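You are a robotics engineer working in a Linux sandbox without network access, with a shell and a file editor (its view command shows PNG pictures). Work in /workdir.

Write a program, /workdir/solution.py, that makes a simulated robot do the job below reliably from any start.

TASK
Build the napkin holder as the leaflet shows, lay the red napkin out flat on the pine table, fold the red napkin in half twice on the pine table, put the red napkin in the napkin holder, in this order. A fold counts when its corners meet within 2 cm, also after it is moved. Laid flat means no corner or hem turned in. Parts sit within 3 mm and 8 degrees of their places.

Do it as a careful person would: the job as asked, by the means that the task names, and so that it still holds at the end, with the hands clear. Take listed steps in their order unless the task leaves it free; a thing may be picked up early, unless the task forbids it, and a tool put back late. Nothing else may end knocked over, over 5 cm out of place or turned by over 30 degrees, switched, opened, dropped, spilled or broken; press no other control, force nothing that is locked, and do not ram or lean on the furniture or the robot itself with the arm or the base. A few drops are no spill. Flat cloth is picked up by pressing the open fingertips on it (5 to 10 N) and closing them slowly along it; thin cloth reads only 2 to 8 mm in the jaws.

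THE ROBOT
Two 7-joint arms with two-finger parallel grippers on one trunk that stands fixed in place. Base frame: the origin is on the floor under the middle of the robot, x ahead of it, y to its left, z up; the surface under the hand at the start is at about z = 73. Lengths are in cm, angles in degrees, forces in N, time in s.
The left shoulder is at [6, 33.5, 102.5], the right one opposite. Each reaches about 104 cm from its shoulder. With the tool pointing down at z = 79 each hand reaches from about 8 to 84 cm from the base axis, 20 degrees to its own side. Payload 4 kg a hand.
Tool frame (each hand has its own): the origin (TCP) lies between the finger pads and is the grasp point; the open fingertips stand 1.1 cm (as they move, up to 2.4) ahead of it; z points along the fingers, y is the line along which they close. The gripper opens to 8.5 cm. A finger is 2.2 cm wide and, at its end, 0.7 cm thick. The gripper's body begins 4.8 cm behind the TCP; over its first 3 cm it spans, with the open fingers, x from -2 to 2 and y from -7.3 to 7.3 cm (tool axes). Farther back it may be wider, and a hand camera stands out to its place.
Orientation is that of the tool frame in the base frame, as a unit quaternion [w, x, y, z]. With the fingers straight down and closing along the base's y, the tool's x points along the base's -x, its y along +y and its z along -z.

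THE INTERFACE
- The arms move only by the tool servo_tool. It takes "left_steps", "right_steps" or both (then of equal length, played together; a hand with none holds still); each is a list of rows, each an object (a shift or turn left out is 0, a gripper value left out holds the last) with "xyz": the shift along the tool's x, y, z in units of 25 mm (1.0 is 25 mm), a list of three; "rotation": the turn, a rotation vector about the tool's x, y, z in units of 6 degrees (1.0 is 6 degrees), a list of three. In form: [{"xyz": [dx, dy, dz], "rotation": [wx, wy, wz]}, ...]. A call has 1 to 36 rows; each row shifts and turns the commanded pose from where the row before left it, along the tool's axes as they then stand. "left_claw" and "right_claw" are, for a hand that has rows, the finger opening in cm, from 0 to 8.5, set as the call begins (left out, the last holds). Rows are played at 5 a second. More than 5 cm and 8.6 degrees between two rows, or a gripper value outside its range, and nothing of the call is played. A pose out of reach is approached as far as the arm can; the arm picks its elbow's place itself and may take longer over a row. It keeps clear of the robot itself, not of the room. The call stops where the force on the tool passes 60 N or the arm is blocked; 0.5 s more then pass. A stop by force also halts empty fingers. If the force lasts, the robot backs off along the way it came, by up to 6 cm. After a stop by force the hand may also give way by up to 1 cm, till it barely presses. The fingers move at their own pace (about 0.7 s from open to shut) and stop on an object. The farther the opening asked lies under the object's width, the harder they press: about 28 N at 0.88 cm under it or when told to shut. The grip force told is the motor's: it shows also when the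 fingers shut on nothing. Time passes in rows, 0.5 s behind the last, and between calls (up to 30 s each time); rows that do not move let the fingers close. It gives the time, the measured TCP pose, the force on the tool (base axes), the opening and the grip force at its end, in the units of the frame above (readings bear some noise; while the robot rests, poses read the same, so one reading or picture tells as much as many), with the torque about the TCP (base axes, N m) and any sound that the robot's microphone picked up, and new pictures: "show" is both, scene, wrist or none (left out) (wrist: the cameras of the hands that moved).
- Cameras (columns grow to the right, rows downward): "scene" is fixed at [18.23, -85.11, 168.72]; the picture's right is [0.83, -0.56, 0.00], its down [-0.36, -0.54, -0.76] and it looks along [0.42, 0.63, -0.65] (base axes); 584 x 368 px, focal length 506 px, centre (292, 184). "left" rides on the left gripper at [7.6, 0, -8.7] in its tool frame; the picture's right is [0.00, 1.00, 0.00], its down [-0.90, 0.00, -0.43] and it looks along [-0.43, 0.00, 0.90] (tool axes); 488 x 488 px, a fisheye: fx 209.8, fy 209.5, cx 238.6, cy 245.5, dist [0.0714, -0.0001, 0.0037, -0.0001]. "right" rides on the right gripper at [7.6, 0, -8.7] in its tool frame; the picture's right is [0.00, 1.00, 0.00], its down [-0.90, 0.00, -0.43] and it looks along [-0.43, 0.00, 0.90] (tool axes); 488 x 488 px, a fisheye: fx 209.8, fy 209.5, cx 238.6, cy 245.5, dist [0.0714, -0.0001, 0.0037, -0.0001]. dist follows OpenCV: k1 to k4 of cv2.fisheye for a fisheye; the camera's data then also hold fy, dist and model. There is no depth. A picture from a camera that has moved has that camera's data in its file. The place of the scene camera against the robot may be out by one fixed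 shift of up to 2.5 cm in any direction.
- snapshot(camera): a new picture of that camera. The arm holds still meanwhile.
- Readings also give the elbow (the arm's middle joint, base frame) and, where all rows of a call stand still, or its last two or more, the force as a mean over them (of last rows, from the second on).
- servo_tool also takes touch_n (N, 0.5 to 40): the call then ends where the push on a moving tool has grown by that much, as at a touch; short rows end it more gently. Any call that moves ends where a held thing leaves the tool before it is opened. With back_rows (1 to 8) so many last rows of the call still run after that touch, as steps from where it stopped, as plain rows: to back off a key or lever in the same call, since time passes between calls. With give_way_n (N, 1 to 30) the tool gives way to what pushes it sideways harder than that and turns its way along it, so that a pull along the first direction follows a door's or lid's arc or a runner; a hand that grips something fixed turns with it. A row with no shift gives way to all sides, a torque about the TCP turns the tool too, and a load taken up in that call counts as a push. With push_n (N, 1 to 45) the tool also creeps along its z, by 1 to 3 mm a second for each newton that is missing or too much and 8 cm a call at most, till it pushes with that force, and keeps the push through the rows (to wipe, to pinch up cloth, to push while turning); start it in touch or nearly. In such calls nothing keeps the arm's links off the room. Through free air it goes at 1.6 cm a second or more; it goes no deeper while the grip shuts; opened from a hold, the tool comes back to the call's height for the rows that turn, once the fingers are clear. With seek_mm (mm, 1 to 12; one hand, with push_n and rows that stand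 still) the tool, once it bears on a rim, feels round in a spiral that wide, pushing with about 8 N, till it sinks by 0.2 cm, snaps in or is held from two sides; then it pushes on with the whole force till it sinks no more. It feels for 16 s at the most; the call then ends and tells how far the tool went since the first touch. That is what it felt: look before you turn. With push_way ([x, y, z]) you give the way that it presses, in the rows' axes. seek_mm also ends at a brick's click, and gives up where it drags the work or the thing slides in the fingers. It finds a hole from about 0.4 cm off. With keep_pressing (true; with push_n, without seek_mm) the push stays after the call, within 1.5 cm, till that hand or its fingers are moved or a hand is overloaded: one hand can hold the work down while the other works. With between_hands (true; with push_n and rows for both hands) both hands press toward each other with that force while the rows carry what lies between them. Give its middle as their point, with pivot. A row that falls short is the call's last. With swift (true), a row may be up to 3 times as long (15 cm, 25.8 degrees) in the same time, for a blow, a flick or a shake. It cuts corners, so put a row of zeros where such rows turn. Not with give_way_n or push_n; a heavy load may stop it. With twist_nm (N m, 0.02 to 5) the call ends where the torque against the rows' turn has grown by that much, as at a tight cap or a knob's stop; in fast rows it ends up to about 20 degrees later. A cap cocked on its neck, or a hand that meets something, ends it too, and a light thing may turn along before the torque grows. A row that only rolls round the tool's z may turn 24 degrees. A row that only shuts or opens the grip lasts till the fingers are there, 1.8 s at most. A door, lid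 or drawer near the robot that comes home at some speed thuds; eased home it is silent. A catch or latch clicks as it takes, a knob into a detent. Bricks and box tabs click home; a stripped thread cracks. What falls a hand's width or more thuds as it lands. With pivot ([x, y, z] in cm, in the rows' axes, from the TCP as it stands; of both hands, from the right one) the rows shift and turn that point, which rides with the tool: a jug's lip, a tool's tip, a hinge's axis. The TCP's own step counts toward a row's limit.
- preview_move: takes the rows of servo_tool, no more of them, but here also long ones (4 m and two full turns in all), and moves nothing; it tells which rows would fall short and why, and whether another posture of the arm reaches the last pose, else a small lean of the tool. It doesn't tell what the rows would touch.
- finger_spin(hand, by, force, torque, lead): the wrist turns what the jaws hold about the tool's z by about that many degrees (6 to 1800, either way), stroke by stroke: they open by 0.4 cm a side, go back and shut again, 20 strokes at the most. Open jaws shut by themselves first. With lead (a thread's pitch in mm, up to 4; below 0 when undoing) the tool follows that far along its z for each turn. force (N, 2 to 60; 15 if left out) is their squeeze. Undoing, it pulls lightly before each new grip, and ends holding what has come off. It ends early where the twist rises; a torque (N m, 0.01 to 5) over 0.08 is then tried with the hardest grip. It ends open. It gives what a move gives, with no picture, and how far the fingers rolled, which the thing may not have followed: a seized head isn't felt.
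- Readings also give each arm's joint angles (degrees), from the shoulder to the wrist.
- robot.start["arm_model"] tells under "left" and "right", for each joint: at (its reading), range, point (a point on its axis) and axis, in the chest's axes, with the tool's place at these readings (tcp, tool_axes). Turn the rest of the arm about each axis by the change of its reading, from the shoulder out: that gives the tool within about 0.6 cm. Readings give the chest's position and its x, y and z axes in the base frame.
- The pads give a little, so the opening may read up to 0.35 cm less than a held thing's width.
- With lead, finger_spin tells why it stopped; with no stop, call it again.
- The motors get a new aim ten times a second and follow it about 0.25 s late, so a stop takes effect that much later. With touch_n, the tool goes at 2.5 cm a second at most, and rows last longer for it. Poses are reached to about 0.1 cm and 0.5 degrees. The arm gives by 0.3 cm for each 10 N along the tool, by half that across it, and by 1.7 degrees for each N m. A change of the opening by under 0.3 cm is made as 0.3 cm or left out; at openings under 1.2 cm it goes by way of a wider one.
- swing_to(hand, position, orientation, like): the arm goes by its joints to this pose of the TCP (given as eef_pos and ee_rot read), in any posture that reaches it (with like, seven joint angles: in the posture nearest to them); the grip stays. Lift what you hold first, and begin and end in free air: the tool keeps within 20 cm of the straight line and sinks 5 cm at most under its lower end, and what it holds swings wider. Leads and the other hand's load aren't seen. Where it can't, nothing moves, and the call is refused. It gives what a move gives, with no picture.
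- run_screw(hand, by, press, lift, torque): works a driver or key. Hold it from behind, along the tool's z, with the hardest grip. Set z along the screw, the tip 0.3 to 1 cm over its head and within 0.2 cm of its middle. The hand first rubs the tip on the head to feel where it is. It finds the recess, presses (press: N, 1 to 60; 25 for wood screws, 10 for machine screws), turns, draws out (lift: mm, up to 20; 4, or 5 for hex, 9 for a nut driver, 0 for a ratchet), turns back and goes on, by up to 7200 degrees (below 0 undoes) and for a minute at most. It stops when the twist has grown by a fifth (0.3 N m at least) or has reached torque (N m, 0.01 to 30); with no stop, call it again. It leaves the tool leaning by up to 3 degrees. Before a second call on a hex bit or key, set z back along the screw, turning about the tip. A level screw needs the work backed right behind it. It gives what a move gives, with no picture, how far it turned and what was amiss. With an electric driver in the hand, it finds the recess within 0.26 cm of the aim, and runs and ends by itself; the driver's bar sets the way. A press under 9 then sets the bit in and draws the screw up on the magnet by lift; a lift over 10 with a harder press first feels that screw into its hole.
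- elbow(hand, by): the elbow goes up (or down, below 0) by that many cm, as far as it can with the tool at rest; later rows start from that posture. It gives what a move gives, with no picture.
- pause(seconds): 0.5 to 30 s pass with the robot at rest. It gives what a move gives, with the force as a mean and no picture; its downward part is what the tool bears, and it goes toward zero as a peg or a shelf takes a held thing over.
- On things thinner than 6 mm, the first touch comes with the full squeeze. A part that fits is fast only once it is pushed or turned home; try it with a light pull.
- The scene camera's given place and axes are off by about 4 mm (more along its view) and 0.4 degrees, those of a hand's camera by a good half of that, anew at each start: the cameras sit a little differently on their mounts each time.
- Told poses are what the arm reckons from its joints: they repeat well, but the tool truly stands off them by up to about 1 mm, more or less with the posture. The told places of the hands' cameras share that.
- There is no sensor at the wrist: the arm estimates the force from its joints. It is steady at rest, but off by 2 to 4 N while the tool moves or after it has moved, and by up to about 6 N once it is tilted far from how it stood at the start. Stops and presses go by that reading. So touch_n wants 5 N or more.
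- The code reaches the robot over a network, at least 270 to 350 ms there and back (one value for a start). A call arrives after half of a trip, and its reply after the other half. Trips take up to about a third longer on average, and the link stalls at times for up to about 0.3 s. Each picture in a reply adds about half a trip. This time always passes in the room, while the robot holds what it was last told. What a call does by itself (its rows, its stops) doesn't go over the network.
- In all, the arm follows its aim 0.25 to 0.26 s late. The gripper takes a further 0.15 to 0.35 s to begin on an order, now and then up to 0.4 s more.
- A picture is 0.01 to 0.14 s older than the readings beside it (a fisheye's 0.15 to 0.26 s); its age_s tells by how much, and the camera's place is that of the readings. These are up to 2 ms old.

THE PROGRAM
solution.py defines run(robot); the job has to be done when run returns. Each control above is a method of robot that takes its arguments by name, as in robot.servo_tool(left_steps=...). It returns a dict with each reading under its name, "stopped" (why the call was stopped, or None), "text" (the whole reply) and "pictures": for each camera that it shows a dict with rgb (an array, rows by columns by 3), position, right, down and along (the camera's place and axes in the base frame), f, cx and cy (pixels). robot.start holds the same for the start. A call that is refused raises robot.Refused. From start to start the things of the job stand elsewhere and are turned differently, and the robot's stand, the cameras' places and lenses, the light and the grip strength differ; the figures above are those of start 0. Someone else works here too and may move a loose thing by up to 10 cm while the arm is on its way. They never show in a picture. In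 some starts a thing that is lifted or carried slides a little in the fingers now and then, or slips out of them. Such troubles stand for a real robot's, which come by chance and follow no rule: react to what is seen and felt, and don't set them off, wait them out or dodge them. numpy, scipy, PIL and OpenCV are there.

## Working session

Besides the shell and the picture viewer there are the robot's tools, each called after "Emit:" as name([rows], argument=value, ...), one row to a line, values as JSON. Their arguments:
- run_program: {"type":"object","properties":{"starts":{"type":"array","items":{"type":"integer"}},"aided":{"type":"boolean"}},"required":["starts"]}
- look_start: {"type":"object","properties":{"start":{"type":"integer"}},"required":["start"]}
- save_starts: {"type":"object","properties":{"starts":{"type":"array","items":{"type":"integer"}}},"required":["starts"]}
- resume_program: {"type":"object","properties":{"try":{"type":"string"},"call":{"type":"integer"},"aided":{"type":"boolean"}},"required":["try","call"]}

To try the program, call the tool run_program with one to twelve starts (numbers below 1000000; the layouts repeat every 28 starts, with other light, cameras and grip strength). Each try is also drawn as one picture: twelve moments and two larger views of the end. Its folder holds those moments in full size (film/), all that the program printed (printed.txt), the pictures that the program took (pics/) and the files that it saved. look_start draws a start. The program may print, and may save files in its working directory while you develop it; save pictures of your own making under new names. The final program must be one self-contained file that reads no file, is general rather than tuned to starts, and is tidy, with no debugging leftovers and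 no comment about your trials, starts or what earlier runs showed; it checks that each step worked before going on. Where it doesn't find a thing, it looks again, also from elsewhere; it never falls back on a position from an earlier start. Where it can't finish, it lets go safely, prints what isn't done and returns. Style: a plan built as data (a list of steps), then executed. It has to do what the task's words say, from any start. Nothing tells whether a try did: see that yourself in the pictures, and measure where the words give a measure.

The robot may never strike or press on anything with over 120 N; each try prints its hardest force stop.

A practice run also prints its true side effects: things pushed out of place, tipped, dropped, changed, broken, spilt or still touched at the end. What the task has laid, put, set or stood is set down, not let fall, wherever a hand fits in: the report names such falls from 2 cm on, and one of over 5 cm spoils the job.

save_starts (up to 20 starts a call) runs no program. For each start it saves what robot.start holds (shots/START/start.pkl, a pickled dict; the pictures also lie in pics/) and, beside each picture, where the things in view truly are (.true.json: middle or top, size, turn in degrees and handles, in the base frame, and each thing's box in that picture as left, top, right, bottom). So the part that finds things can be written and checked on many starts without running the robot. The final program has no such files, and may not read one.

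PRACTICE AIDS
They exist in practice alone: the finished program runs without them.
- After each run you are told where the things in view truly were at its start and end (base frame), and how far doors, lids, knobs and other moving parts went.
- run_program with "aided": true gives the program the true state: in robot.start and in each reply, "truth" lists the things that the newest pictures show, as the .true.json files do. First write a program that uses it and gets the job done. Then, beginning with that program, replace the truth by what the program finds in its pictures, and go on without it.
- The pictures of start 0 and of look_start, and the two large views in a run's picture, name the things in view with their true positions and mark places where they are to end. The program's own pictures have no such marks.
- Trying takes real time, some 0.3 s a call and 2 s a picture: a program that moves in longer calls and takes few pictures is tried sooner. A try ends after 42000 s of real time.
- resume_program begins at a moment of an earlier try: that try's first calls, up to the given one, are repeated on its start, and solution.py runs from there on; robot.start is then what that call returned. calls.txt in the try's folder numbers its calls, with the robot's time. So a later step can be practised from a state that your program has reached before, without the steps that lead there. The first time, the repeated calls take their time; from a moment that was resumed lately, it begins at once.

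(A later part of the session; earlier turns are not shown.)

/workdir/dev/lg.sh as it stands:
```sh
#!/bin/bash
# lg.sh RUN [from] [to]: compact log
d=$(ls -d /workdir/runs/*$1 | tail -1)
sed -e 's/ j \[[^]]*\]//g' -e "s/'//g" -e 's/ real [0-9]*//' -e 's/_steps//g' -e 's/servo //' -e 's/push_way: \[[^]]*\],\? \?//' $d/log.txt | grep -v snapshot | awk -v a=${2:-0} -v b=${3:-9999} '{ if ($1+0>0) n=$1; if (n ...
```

```bash
cd /workdir && python dev/t_pinch.py 046 | cut -c1-150; for s in 1 2 3 4 20; do tail -1 runs/046_start$s/log.txt | cut -c1-80; done
```

```text
046_start1 260 l hem3 along  0.15 in 1.21 len 30.9 w 0.19 g 38.1 r hem1 along  0.11 in 1.36 len 31.8 w 0.19 g 37.7 75 0-3 -0.2 -0.4 1.4 | 1-2 0.3 0.2 
046_start11 309 l hem3 along  0.24 in 1.56 len 31.3 w 0.2  g 7.1  r hem1 along  0.05 in 1.60 len 31.5 w 0.2  g 9.1  24 0-3 -0.1 0.1 1.1 | 1-2 0.4 0.3 
046_start13 287 l hem3 along  0.23 in 1.61 len 31.3 w 0.2  g 21.0 r hem1 along  0.05 in 1.66 len 31.6 w 0.24 g 3.8  02 0-3 0.1 0.2 0.1 | 1-2 0.3 0.2 0
046_start19 249 l hem2 along  0.10 in 0.89 len 31.4 w 0.24 g 5.2  r hem0 along -0.07 in 2.06 len 31.4 w 0.24 g 4.7  64 0-1 0.3 -0.6 0.4 | 3-2 0.7 -0.6
046_start2 330 l hem3 along  0.26 in 1.40 len 31.4 w 0.16 g 41.6 r hem1 along -0.08 in 1.76 len 31.6 w 0.16 g 41.8 45 0-3 0.2 -1.0 0.6 | 1-2 -2.9 -0.9
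046_start2 632 l hem1 along  0.18 in 0.65 len 30.5 w 0.24 g 17.5 r hem3 along  1.42 in 1.48 len 29.9 w 0.19 g 5.1  47 0-3 2.9 -0.2 0.2 | 1-2 -0.3 -0.8
046_start2 718 l hem2 along  0.17 in 0.49 len 30.4 w 0.19 g 41.5 r hem0 along  1.22 in 1.85 len 30.3 w 0.84 g 41.8  lay the napkin out flat
046_start2 765 l hem3 along  1.16 in 0.96 len 30.5 w 0.19 g 35.9 r hem1 along  0.08 in 0.76 len 30.5 w 0.19 g 41.8 80 0-3 -0.0 2.3 -0.7 | 1-2 0.8 2.9 
046_start2 1218 l hem2 along  0.40 in 1.01 len 31.0 w 0.16 g 42.1 r hem0 along -0.44 in 1.59 len 29.9 w 0.19 g 42.1 233 0-1 1.5 -1.7 0.1 | 3-2 0.6 -0.
046_start20 339 l hem3 along  0.23 in 1.50 len 31.3 w 0.2  g 40.6 r hem1 along  0.07 in 1.57 len 31.4 w 0.24 g 6.8  54 0-3 0.2 0.3 0.8 | 1-2 0.6 0.7 0
046_start20 475 l hem1 along  0.27 in 1.19 len 31.4 w 0.16 g 40.8 r hem3 along -0.13 in 1.53 len 30.5 w 0.2  g 40.9 90 0-3 0.7 0.1 -0.2 | 1-2 -0.3 0.2
046_start20 655 l hem1 along  0.81 in 0.49 len 30.0 w 0.2  g 9.1  r hem3 along  0.16 in 2.06 len 31.2 w 0.24 g 5.0  70 0-3 -0.0 -0.4 0.0 | 1-2 0.3 -1.
046_start22 268 l hem3 along  0.45 in 1.59 len 31.5 w 0.2  g 35.1 r hem1 along  0.12 in 1.64 len 31.7 w 0.2  g 34.8 83 0-3 -0.3 0.4 0.4 | 1-2 0.7 0.6 
046_start3 866 l hem3 along  0.32 in 1.55 len 31.5 w 0.2  g 35.4 r hem1 along  0.18 in 1.62 len 31.6 w 0.2  g 34.4 81 0-3 0.2 0.0 0.1 | 1-2 0.5 0.2 0.
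046_start3 994 l hem1 along  0.57 in 0.83 len 31.7 w 0.44 g 7.4  r hem3 along -0.15 in 2.05 len 31.0 w 0.12 g 36.1 009 0-3 3.4 1.4 -0.2 | 1-2 -0.4 0.6
046_start4 242 l hem3 along  0.24 in 1.33 len 31.3 w 0.19 g 42.7 r hem1 along  0.14 in 1.73 len 31.5 w 0.19 g 43.5 57 0-3 0.2 -0.3 1.2 | 1-2 0.6 0.3 0
046_start7 310 l hem2 along  0.31 in 0.94 len 31.4 w 0.15 g 41.4 r hem0 along  0.09 in 1.97 len 30.9 w 0.2  g 9.7  25 0-1 0.3 -0.5 0.0 | 3-2 0.7 -0.7 
046_start9 319 l hem3 along  0.18 in 1.58 len 31.4 w 0.23 g 4.7  r hem1 along  0.04 in 1.42 len 31.6 w 0.17 g 44.7 34 0-3 0.2 0.1 0.0 | 1-2 0.7 -0.0 0
370 snapshot {'camera': 'scene'} taken
1324 snapshot {'camera': 'scene'} taken
1106 snapshot {'camera': 'scene'} taken
545 snapshot {'camera': 'scene'} taken
755 snapshot {'camera': 'scene'} taken
```

```bash
cd /workdir && W=170 dev/lg.sh 046_start4 286 330 | grep '>>' | cut -c1-150 | head -24; echo; W=170 dev/lg.sh 046_start3 910 950 | grep '>>' | cut -c1-150 | head -20; echo; grep '>> \(STEP\|look\|pinched\|band\|STOP\|lies\)' runs/046_start3/log.txt | cut -c1-130 | sed -n 10,48p
```

```text
   >> look 290 0.26 top 74.3 err [34.3, 34.4, 15.1, 15.1] box [15.7 15.9 15.5 15.2] [0.6 0.7 0.2 0.4] short 11.9
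   >> lies 444 0.98
   >> pinched [0.19]
   >> look 302 0.33 top 78.4 err [36.4, 26.4, 4.1, 4.4] box [20.6 24.8  9.6 40.6] [9.  2.  1.  2.7] short 13.9
   >> lies 384 0.93
   >> pinched [0.15, 0.19]
   >> band 0.18 1.0 29.0
   >> look 322 0.57 top 75.4 err [34.1, 11.1, 2.0, 2.9] box [57.3 36.5 34.7  6.9] [12.2 10.9  0.9  5.7] short 11.1
   >> lies 450 0.82

   >> look 912 0.27 top 74.3 err [34.5, 34.5, 15.0, 15.0] box [15.9 15.8 15.5 14.9] [0.5 0.9 0.3 0.2] short 12.0
   >> lies 432 0.99
   >> pinched [0.2]
   >> look 924 0.39 top 77.2 err [5.7, 20.2, 33.9, 5.6] box [24.4 11.3 17.8 40.1] [5.5 2.2 1.3 4.4] short 13.1
   >> look 930 0.39 top 77.2 err [5.7, 20.2, 33.9, 5.6] box [24.3 11.6 17.5 39.8] [5.5 2.1 1.3 4.3] short 13.1
   >> look 936 0.39 top 77.2 err [5.7, 20.2, 33.9, 5.6] box [24.4 11.4 17.7 40.1] [5.5 2.2 1.3 4.5] short 13.1
   >> lies 78 0.96
   >> pinched [0.16, 0.2]
   >> STOP [-16.  37.  33.   0.] stopped in row 16 (left hand): the force on the tool changed by as muc
   >> band 0.41 1.0 25.9

   >> STEP see that the holder is complete
   >> STEP lay the napkin out flat
   >> look 822 0.33 top 78.1 err [26.2, 24.6, 4.9, 4.9] box [17.2 23.  20.2 13.9] [1.8 2.7 3.5 1.2] short 11.3
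   >> lies 606 0.92
   >> look 830 0.67 top 77.1 err [18.1, 6.1, 0.2, 0.2] box [32.7 34.7 19.4 27.2] [4.5 0.5 4.7 2.8] short 15.7
   >> lies 381 0.82
   >> pinched [0.2, 0.24]
   >> STOP [-16.  37.  33.   0.] stopped in row 6 (left hand): the force on the tool changed by as much
   >> band 1.0 1.0 27.7
   >> look 850 0.81 top 73.5 err [0.4, 0.1, 9.1, 9.1] box [24.4 30.3 24.6 30.3] [0.3 0.4 0.5 0.2] short 4.4
   >> lies 345 1.0
   >> look 863 1.0 top 73.4 err [0.2, 0.2, 0.2, 0.2] box [31.1 30.7 30.9 31.2] [0.6 0.3 0.3 0.3] short 0.6
   >> STEP fold the napkin in half
   >> lies 518 1.0
   >> pinched [0.2, 0.2]
   >> look 881 0.5 top 74.2 err [15.5, 19.3, 11.4, 15.5] box [15.1 31.1 15.4 30.9] [0.2 0.4 0.4 0.3] short 8.2
   >> STEP fold the napkin in half again
   >> lies 703 0.99
   >> look 891 0.51 top 74.2 err [15.5, 19.7, 11.0, 15.5] box [15.1 30.6 15.3 30.3] [0.3 0.4 0.4 0.7] short 8.2
   >> lies 362 0.95
   >> look 910 0.27 top 74.3 err [34.5, 34.5, 15.0, 15.0] box [15.8 15.7 15.5 14.7] [0.6 0.9 0.2 0.3] short 11.9
   >> STEP lay the napkin out flat
   >> look 912 0.27 top 74.3 err [34.5, 34.5, 15.0, 15.0] box [15.9 15.8 15.5 14.9] [0.5 0.9 0.3 0.2] short 12.0
   >> lies 432 0.99
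   >> pinched [0.2]
   >> look 924 0.39 top 77.2 err [5.7, 20.2, 33.9, 5.6] box [24.4 11.3 17.8 40.1] [5.5 2.2 1.3 4.4] short 13.1
   >> look 930 0.39 top 77.2 err [5.7, 20.2, 33.9, 5.6] box [24.3 11.6 17.5 39.8] [5.5 2.1 1.3 4.3] short 13.1
   >> look 936 0.39 top 77.2 err [5.7, 20.2, 33.9, 5.6] box [24.4 11.4 17.7 40.1] [5.5 2.2 1.3 4.5] short 13.1
   >> lies 78 0.96
   >> pinched [0.16, 0.2]
   >> STOP [-16.  37.  33.   0.] stopped in row 16 (left hand): the force on the tool changed by as muc
   >> band 0.41 1.0 25.9
   >> look 956 0.65 top 75.9 err [18.6, 21.9, 0.4, 0.4] box [22.9 31.3 20.1 28.9] [0.5 2.5 1.1 1.6] short 8.1
   >> lies 326 0.96
   >> pinched [0.24, 0.2]
   >> STOP [-16.  37.  33.   0.] stopped in row 4 (right hand): the force on the tool changed by as muc
   >> band 1.0 1.0 23.4
   >> look 976 0.78 top 74.3 err [0.7, 0.8, 7.7, 10.5] box [22.7 29.7 24.3 31.1] [0.6 0.4 0.3 0.5] short 4.7
   >> lies 400 1.0
```

```bash
cd /workdir && ls && wc -l src/*.py && cat dev/sol_full.py && cat dev/dv.py && cat dev/build.py
```

```text
__pycache__
dev
montage.py
pics
runs
shots
solution.py
src
start0
tab.py
v
   137 src/a_base.py
   166 src/b_rig.py
   138 src/c_view.py
   107 src/d_holder.py
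   218 src/e_parts.py
    90 src/f_grips.py
   427 src/g_build.py
   241 src/h_napkin.py
   347 src/i_cloth.py
   165 src/j_fold.py
    52 src/k_plan.py
  2088 total
exec(open('/workdir/dev/off.py').read())
import os,traceback
START=int(os.getcwd().split('start')[-1].split('_')[0])
real_run=run
def run(robot):
    global SPY,FRAME
    SPY=spy=Spy(robot)
    if spy.truth:
        spy.snapshot(camera='scene'); h=named(spy.truth,'napkin holder')[0]; FRAME=Holder(np.array(h['centre'][:2]),h['yaw']+90)
    try: real_run(spy)
    except Exception: print(traceback.format_exc()[-500:])
    if spy.truth: dbg_end(spy)
# development helpers: loads the sources, logs every call to log.txt
import glob, time, pickle
for _f in sorted(glob.glob('/workdir/src/*.py')): exec(compile(open(_f).read(),_f,'exec'))
class Spy:
    def __init__(s,robot):
        s._r=robot; s.start=robot.start; s.Refused=robot.Refused; s.truth=robot.start.get('truth'); s.n=0; s.t0=time.time(); s.f=open('log.txt','w')
        for c in HANDS:
            if c not in s.start['pictures']: s.start['pictures'][c]=s.snapshot(camera=c)['pictures'][c]
    def say(s,*a): print(*a,file=s.f,flush=True)
    def things(s,name): return [t for t in s.truth or [] if name in t['name']]
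    def nap(s): return s.things('red napkin')[0]
    def corners(s): return np.array(s.nap()['own_corners'])
    def __getattr__(s,name):
        def f(**kw):
            r=getattr(s._r,name)(**kw); s.n+=1
            if r.get('truth'):
                names={t['name'] for t in r['truth']}
                s.truth=r['truth']+[t for t in s.truth or [] if t['name'] not in names]
            hs=[h for h in HANDS if h+'_steps' in kw or kw.get('hand')==h]
            o={k:(len(v) if k.endswith('steps') else np.round(v,2).tolist() if not isinstance(v,(str,bool)) else v) for k,v in kw.items()}
            if 'left_eef_pos' in r: s.reading=r
            if 'clock' in r:
                s.say(s.n,name[:5],o,'t',r['clock'],'real',round(time.time()-s.t0),(r['stopped'] or '')[:90],*[f"| {h[0]} {r[h+'_eef_pos']} w {r[h+'_width']} g {r[h+'_grip_force']} F {r[h+'_contact_force']} j {np.round(r[h+'_joint angles']).astype(int).tolist()}" for h in hs],*['## '+l[:200] for l in r['text'].split('\n') if not l.startswith(('clock','left_','right_','chest','left joints allow','right joints allow','stopped in row'))])
            else: s.say(s.n,name,o,r['text'][:200])
            if r['pictures']:
                s.last=r['pictures']
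                for c,p in r['pictures'].items():
                    if c!='scene' and 'left_eef_pos' in r:
                        w,x,y,z=r[c+'_ee_rot']; p['tool']=(np.array(r[c+'_eef_pos']),Rotation.from_quat([x,y,z,w]).as_matrix()); p['opening']=r[c+'_width']
                pickle.dump((r['pictures'],r.get('truth')),open(f'pic_{s.n:03d}.pkl','wb'))
            return r
        return f
def shot(spy,cam='scene',tag=''):
    r=spy.snapshot(camera=cam)
    if spy.things('red napkin'):
        c=spy.corners(); d=lambda a,b:round(norm(c[a]-c[b]),1)
        print(spy.n,tag,c.tolist(),spy.nap()['lies_open'],'top',spy.nap()['top_z'],'sides',d(0,1),d(1,2),d(2,3),d(3,0),'diag',d(0,2),d(1,3))
    return r['pictures'][cam]
SPY=None
def dbg(*a):
    if SPY: SPY.say('   >>',*a)
def top(v,mid,half=24,cell=0.1,z=73.1):
    return np.clip(v.sample(v.rgb,Grid(mid,half,cell).points(z)),0,255).astype(np.uint8)[::-1,::-1,::-1].copy()
def _P(xy): return tuple(int(round(x)) for x in (LAST['n']-LAST['g'].cells(xy))[::-1])
LAST={}
def draw(sp,v,half=24,mid=None,truth=None,tag=''):
    mid=sp.middle if mid is None else mid
    g=Grid(mid,half,0.125); im=top(v,mid,half,0.125); LAST.update(g=g,n=g.shape[0]-1,im=im); P=_P
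    for c in sp.points:
        col=(0,255,0) if c.plain>0.4 else (255,200,0)
        if c.plain>0.08: cv2.putText(im,f'{c.plain:.2f}',P(c.point(-2,-2)),0,0.45,col,1)
    for k,c in enumerate(truth if truth is not None else []): cv2.circle(im,P(c),2,(255,0,0),-1); cv2.putText(im,str(k),P(c),0,0.45,(255,255,255),1)
    a,b=sp.shortfall(); cv2.putText(im,f'{tag} {sp.area/SIDE**2:.2f} s{norm(a-b):.1f}',(4,16),0,0.55,(255,255,255),2)
    return im
def dbg_look(sp,v):
    if not SPY or sp.area<30: return
    np.save('mount.npy',v.mount)
    t=SPY.things('red napkin'); c=SPY.corners() if t else None
    im=draw(sp,v,truth=c,tag=f"{SPY.n} {t[0]['lies_open'] if t else ''}"); LAST['f']=f'top_{SPY.n:03d}.png'; cv2.imwrite(LAST['f'],im)
    if t:
        d=lambda a,b:round(norm(c[a]-c[b]),1)
        dbg('look',SPY.n,t[0]['lies_open'],'top',t[0]['top_z'],'err',corner_errors(c),'box',np.round(sp.lengths,1),np.round(sp.dents,1),'short',round(norm(np.subtract(*sp.shortfall())),1))
def dbg_pair(pair):
    if not SPY: return
    for h in pair: cv2.line(LAST['im'],_P(h.point-1.75*h.closing),_P(h.point+1.75*h.closing),(0,255,255),2)
    cv2.imwrite(LAST['f'],LAST['im'])
def dev_builder(rig,spy,built=False):
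    b=Builder(rig); rig.call('snapshot',camera='scene'); h=[t for t in spy.truth if t['name']=='napkin holder' and 'centre' in t][0]
    b.holder=b.frame=Holder(np.array(h['centre'][:2]),h['yaw']+90)
    if not built: rig.follow({'right':[PARK['right']]}); b.find_holder('left')
    b.filled=[*SLOTS,*HOLES]; globals()['FRAME']=b.frame
    return b
def dbg_scene(tag):
    if not SPY or not SPY.truth: return
    SPY.snapshot(camera='scene'); r=SPY.reading; c=SPY.corners(); o=[]
    for h in HANDS:
        w,x,y,z=r[h+'_ee_rot']; R=Rotation.from_quat([x,y,z,w]).as_matrix(); l=(c-r[h+'_eef_pos'])@R-(0,0,2.45); k=np.linalg.norm(l,axis=1).argmin(); o+=[int(k),np.round(l[k],1).tolist()]
    dbg(tag,SPY.n,*o,'z',c[:,2].tolist())
def corner_errors(c):
    """each corner's distance from the square that the best three (or two) fit"""
    best=None
    for k in range(4):
        w=unit((c[(k+1)%4]-c[k])[:2]); m=(c[k]+c[(k+1)%4])[:2]/2; n=across(w); n=n*np.sign((c.mean(0)[:2]-m)@n)
        q=np.roll([m-w*SIDE/2,m+w*SIDE/2,m+w*SIDE/2+n*SIDE,m-w*SIDE/2+n*SIDE],k,0); e=np.linalg.norm(np.c_[q,[73.1]*4]-c,axis=1)
        if best is None or e.sum()<best.sum(): best=e
    return np.round(best,1).tolist()
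def fold_state():
    c=SPY.corners(); l=np.c_[FRAME.local(c),c[:,2]-73]; D=np.linalg.norm(c[:,None]-c,axis=-1); f=lambda a:' '.join(f'{x:.1f}' for x in a)
    if D.max()<15: m=l.mean(0)*(1,1,0); return f'max {D.max():.1f} at {f(m[:2])} : '+' | '.join(f(x) for x in l-m)
    ps=((0,1),(3,2)) if D[0,1]<D[0,3] else ((0,3),(1,2))
    return ' | '.join(f'{a}-{b} {f(l[a]-l[b])}' for a,b in ps)
def dbg_fold(tag,snap=True):
    if not SPY or not SPY.truth: return
    if snap: SPY.snapshot(camera='scene')
    dbg(tag,SPY.n,fold_state(),'top',SPY.nap()['top_z'],'w',[SPY.reading[h+'_width'] for h in HANDS] if 'reading' in SPY.__dict__ else '')
def dbg_view(tag=None):
    if not SPY: return
    SPY.snapshot(camera='left')
    if tag: dbg_fold(tag,0)
def dbg_end(spy):
    spy.snapshot(camera='scene'); h=named(spy.truth,'napkin holder')[0]
    print('SEATED',sum(abs(t['foot_top_z'][0]-75)<0.15 and t['tilt']<3 for t in named(spy.truth,'fence')+named(spy.truth,'tree')),fold_state()[:24])
def dbg_if(c,*a):
    if c: dbg(*a,str(c)[:70])
import glob,re,ast,collections,sys
s=''.join(open(f).read() for f in sorted(glob.glob('/workdir/src/*.py')))
s='\n'.join(l for l in s.split('\n') if not l.strip().startswith('dbg')).replace('Refused as e:','Refused:')
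tree=ast.parse(s); words=collections.Counter(re.findall(r'\w+',s))
names=[n.name for n in ast.walk(tree) if isinstance(n,(ast.FunctionDef,ast.ClassDef))]+[n.id for n in ast.walk(tree) if isinstance(n,ast.Name) and isinstance(n.ctx,ast.Store)]
print('unused',[n for n in names if words[n]<2],'long',[i+1 for i,l in enumerate(s.split('\n')) if len(l)>125],len(s.split('\n')),'lines')
assert not re.search(r'dbg|SPY|FREE\b',s)
open('/workdir/dev/final.py','w').write(s)
```

```bash
cd /workdir && cat src/a_base.py src/b_rig.py
```

```text
"""Builds the napkin holder, lays the red napkin flat, folds it twice and puts it in the holder.

Lengths are in cm and angles in degrees; places are in the robot's base frame.
"""
import copy
import itertools
from dataclasses import dataclass, replace
from functools import cached_property, partial

import cv2
import numpy as np
from scipy import ndimage, optimize
from scipy.spatial.transform import Rotation

TABLE_Z = 73.0
HANDS = ("left", "right")
OTHER = {"left": "right", "right": "left"}
SHOULDER = {"left": np.array([6.0, 33.5, 102.5]), "right": np.array([6.0, -33.5, 102.5])}
UPPER_ARM, FOREARM, WRIST_TO_TCP = 42.1, 31.4, 31.0
WRIST_REACH = 72.3
WIDE = 8.5
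UP = np.array([0.0, 0.0, 1.0])
DOWN = np.diag([-1.0, 1.0, -1.0])


class Trouble(Exception):
    """A step can't be finished."""


# ---------------------------------------------------------------- geometry

def unit(v):
    v = np.asarray(v, float)
    return v / max(np.linalg.norm(v), 1e-9)


def norm(v):
    return float(np.linalg.norm(v))


def heading(v):
    return float(np.degrees(np.arctan2(v[1], v[0])))


def toward(angle):
    """The level unit vector with that heading."""
    return np.array([np.cos(np.radians(angle)), np.sin(np.radians(angle)), 0.0])


def wrap(angle, period=360.0):
    return (angle + period / 2) % period - period / 2


def at(xy, z):
    return np.array([xy[0], xy[1], z], float)


def turn(axis, angle):
    return Rotation.from_rotvec(unit(axis) * np.radians(angle)).as_matrix()


def rotation(vector):
    """The rotation matrix of a rotation vector in degrees."""
    return Rotation.from_rotvec(np.radians(vector)).as_matrix()


def rotation_vector(R):
    return np.degrees(Rotation.from_matrix(R).as_rotvec())


def attitude(yaw, lean=0.0, lean_heading=0.0):
    """Tool axes: fingers down, camera toward `yaw`, then the fingers swung out toward `lean_heading`."""
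    return turn(toward(lean_heading - 90), lean) @ turn(UP, yaw + 180) @ DOWN


def split_attitude(R):
    """The yaw and the lean (a level rotation vector) that `attitude` would build R from."""
    axis = np.cross(-UP, R[:, 2])
    lean = unit(axis) * np.degrees(np.arctan2(norm(axis), -R[2, 2]))
    return heading((rotation(-lean) @ R)[:, 0]), lean


def wrist_of(p, R):
    return np.asarray(p) - WRIST_TO_TCP * R[:, 2]


def stretch(hand, p, R):
    """How far the wrist is from the shoulder at this tool pose."""
    return norm(wrist_of(p, R) - SHOULDER[hand])


def bearing(hand, p):
    return heading(np.asarray(p)[:2] - SHOULDER[hand][:2])


def wrist_bend(hand, p, R):
    """The angle between the forearm and the fingers, with the elbow up."""
    reach = stretch(hand, p, R)
    out = (wrist_of(p, R) - SHOULDER[hand]) / reach
    along = min((reach ** 2 + FOREARM ** 2 - UPPER_ARM ** 2) / (2 * reach), FOREARM)
    forearm = along * out - np.sqrt(max(FOREARM ** 2 - along ** 2, 0)) * unit(UP - out[2] * out)
    return float(np.degrees(np.arccos(np.clip(unit(forearm) @ R[:, 2], -1, 1))))


def reachable(hand, p, R, reach=WRIST_REACH):
    roll = wrap(split_attitude(R)[0] - bearing(hand, wrist_of(p, R)))
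    return 30 < stretch(hand, p, R) <= reach and abs(roll) < 150 and wrist_bend(hand, p, R) < 112


def drawn_in(hand, p, R):
    """The point itself or, if the arm is too short for it, the nearest one at its height toward the shoulder."""
    p = np.array(p, float)
    while stretch(hand, p, R) > WRIST_REACH + 0.5 and norm((wrist_of(p, R) - SHOULDER[hand])[:2]) > 1:
        p -= 0.2 * toward(bearing(hand, wrist_of(p, R)))
    return p


def fingertip(opening):
    """How far ahead of the TCP the fingertips stand."""
    return float(np.sqrt(5.69 ** 2 - (opening / 2 - 0.54) ** 2) - 3.21)


def gripper_boxes(opening):
    """Fingertip, pad, link, knuckles, body and camera as boxes (low and high corner) on the tool's +y side."""
    inner, tip = opening / 2, fingertip(opening)
    return np.array([[(-1.1, inner, tip - 3.9), (1.1, inner + 0.8, tip)],
                     [(-1.1, inner, tip - 3.9), (1.1, inner + 1.3, tip - 2.0)],
                     [(-1.4, inner, tip - 7.0), (1.4, inner + 2.7, tip - 3.9)],
                     [(-2.0, -7.3, -7.8), (2.0, 7.3, -4.5)],
                     [(-4.5, -4.5, -32.0), (4.5, 4.5, -7.8)],
                     [(3.0, -3.0, -14.0), (10.0, 3.0, -7.0)]])


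def gripper_gaps(points, boxes):
    """The distance of points (in the tool's axes) from the gripper; negative inside it."""
    points = np.stack([points[..., 0], np.abs(points[..., 1]), points[..., 2]], -1)[..., None, :]
    return np.maximum(boxes[:, 0] - points, points - boxes[:, 1]).max(-1).min(-1)


# ---------------------------------------------------------------- the arms

PARK = {"left": (np.array([45.0, 45.0, 102.0]), attitude(10, 10, 10)),
        "right": (np.array([48.0, -35.0, 100.0]), attitude(0, 10, 0))}
ELBOW_UP = (0, 15, 0, 95, 0, 60)


class Rig:
    """Absolute moves and pictures on top of the robot's relative rows."""

    def __init__(self, robot):
        self.robot = robot
        self.reading = robot.start
        self.mounts = {hand: np.zeros(6) for hand in HANDS}
        self.cameras = {}
        for hand in HANDS:
            (p, R), (origin, axes) = self.pose(hand), told_pose(robot.start["pictures"][hand])
            self.cameras[hand] = (origin - p) @ R, R.T @ axes

    def call(self, control, **arguments):
        reply = getattr(self.robot, control)(**arguments)
        if "left_eef_pos" in reply:
            self.reading = reply
        return reply

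    def pose(self, hand):
        w, x, y, z = self.reading[hand + "_ee_rot"]
        return np.array(self.reading[hand + "_eef_pos"], float), Rotation.from_quat([x, y, z, w]).as_matrix()

    def place(self, hand):
        return self.pose(hand)[0]

    def opening(self, hand):
        return self.reading[hand + "_width"]

    def force(self, hand):
        return np.array(self.reading[hand + "_contact_force"], float)

    def joints(self, hand):
        return np.array(self.reading[hand + "_joint angles"], float)

    def _wound_yaw(self, hand):
        """The present yaw, with the whole turns that keep the last joint's stop out of any yaw change."""
        p, R = self.pose(hand)
        roll = self.joints(hand)[6] * (-1 if hand == "left" else 1)
        guess = bearing(hand, wrist_of(p, R)) + roll
        return guess + wrap(split_attitude(R)[0] - guess)

    def paths(self, ways, step, swivel):
        """Row-by-row poses through each hand's waypoints; the hands pass their waypoints together."""
        keys = {}
        for hand, way in ways.items():
            p, R = self.pose(hand)
            keys[hand] = [np.r_[p, self._wound_yaw(hand), split_attitude(R)[1]]]
            for p, goal in way:
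                R = R if goal is None else goal
                yaw, lean = split_attitude(R)
                last, middle = keys[hand][-1][3], bearing(hand, wrist_of(p, R))
                near = abs(wrap(yaw - last)) < 40
                keys[hand].append(np.r_[p, last + wrap(yaw - last) if near else middle + wrap(yaw - middle), lean])
        poses = {hand: [self.pose(hand)] for hand in ways}
        for k in range(len(next(iter(ways.values())))):
            legs = {hand: keys[hand][k + 1] - keys[hand][k] for hand in ways}
            count = int(max(max(norm(d[:3]) / step, (abs(d[3]) + norm(d[4:])) / swivel) for d in legs.values())) + 1
            for hand, i in itertools.product(ways, range(1, count + 1)):
                key = keys[hand][k] + legs[hand] * i / count
                poses[hand].append((key[:3], rotation(key[4:]) @ attitude(key[3])))
        return poses

    @staticmethod
    def rows(poses):
        return [{"xyz": (R0.T @ (p1 - p0) / 2.5).tolist(), "rotation": (rotation_vector(R0.T @ R1) / 6).tolist()}
                for (p0, R0), (p1, R1) in zip(poses, poses[1:])]

    def follow(self, ways, step=4.0, swivel=8.0, claws=None, **options):
        """Moves the hands through their waypoints (place, attitude or None); tells why it stopped, if it did."""
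        poses = self.paths(ways, step, swivel)
        rows = {hand: self.rows(poses[hand]) for hand in ways}
        claws = {hand + "_claw": float(width) for hand, width in (claws or {}).items()}
        for first in range(0, len(next(iter(rows.values()))), 36):
            steps = {hand + "_steps": part[first:first + 36] for hand, part in rows.items()}
            stopped = self.call("servo_tool", **steps, **claws, **options)["stopped"]
            if stopped:
                return stopped
        if not any(self.off(hand, poses[hand][-1]) for hand in ways) or "push_n" in options:
            return None
        return "fell short"

    def off(self, hand, pose):
        p, R = self.pose(hand)
        return norm(p - pose[0]) > 1.0 or norm(rotation_vector(R.T @ pose[1])) > 4

    def move(self, hand, p, R=None, claw=None, **options):
        return self.follow({hand: [(np.asarray(p, float), R)]}, claws=None if claw is None else {hand: claw}, **options)

    def shift(self, hand, by, **options):
        return self.move(hand, self.place(hand) + by, **options)

    def stay(self, hands, count=1, claw=None, **options):
        """Rows that stand still, for the fingers to move or the tool to press."""
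        for hand in hands:
            options[hand + "_steps"] = [{"xyz": [0, 0, 0]}] * count
            if claw is not None:
                options[hand + "_claw"] = float(claw)
        return self.call("servo_tool", **options)["stopped"]

    def over(self, hand, p, R, height):
        """Waypoints that go up, across with the TCP at `height` at least, and down to a pose."""
        here, now = self.pose(hand)
        way = [(drawn_in(hand, at(here, height), now), now)] if here[2] < height - 1 else []
        way += [(drawn_in(hand, at(p, height), R), R)] if p[2] < height - 1 else []
        return way + [(drawn_in(hand, p, R), R)]

    def travel(self, hand, p, R, height=88.0, claw=None):
        return self.follow({hand: self.over(hand, p, R, height)}, claws=None if claw is None else {hand: claw})

    def park(self, hand):
        if self.off(hand, PARK[hand]):
            self.travel(hand, *PARK[hand], height=95)

    def put_down_all(self):
        """Lowers whatever the hands hold till it bears on something, lets go and draws them back."""
        holding = [hand for hand in HANDS if self.reading[hand + "_grip_force"] > 2 and self.opening(hand) > 0.1]
        if holding:
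            self.follow({hand: [(at(self.place(hand), TABLE_Z + 2.5), None)] for hand in holding}, step=0.5, touch_n=7)
        for hand in holding:
            self.stay([hand], 4, claw=min(self.opening(hand) + 3, WIDE))
        for hand in HANDS:
            self.park(hand)

    def swing(self, hand, p, R, posture):
        """Takes the arm to a pose in free air, with its first six joints as near to these angles as they can be."""
        x, y, z, w = Rotation.from_matrix(R).as_quat()
        roll = wrap(split_attitude(R)[0] - bearing(hand, wrist_of(p, R))) * (-1 if hand == "left" else 1)
        for _ in range(3):
            try:
                self.call("swing_to", hand=hand, position=p.tolist(), orientation=[w, x, y, z], like=[*posture, roll])
                return
            except self.robot.Refused as e:
                dbg('swing refused', str(e)[:150])
                self.shift(hand, 6 * UP + 4 * unit(p - self.place(hand)))
        self.travel(hand, p, R)

    def unwind(self, hand, limit):
        """Gives the arm its elbow-up posture again, if one of its rolling joints has drifted beyond the limit."""
        joints = self.joints(hand)
        if min(joints[1], joints[5]) < -5 or np.abs(joints[[0, 2, 4]]).max() > limit:
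            self.park(hand)
            self.swing(hand, *PARK[hand], ELBOW_UP)

    def view(self, hand):
        """A picture from the hand's camera, taken at rest."""
        picture = self.call("snapshot", camera=hand)["pictures"][hand]
        origin, axes = told_pose(picture)
        R = axes @ self.cameras[hand][1].T
        return View(picture, (origin - R @ self.cameras[hand][0], R), self.opening(hand), self.mounts[hand])

    def look_down(self, hand, camera, yaw=None, lean=15.0, claw=None):
        """Takes a picture with the camera at this place, or as near to it as the arm goes."""
        self.unwind(hand, 90)
        out = bearing(hand, camera)
        R = attitude(out if yaw is None else yaw, lean, out)
        self.travel(hand, camera - R @ self.cameras[hand][0], R, claw=claw)
        return self.view(hand)
```

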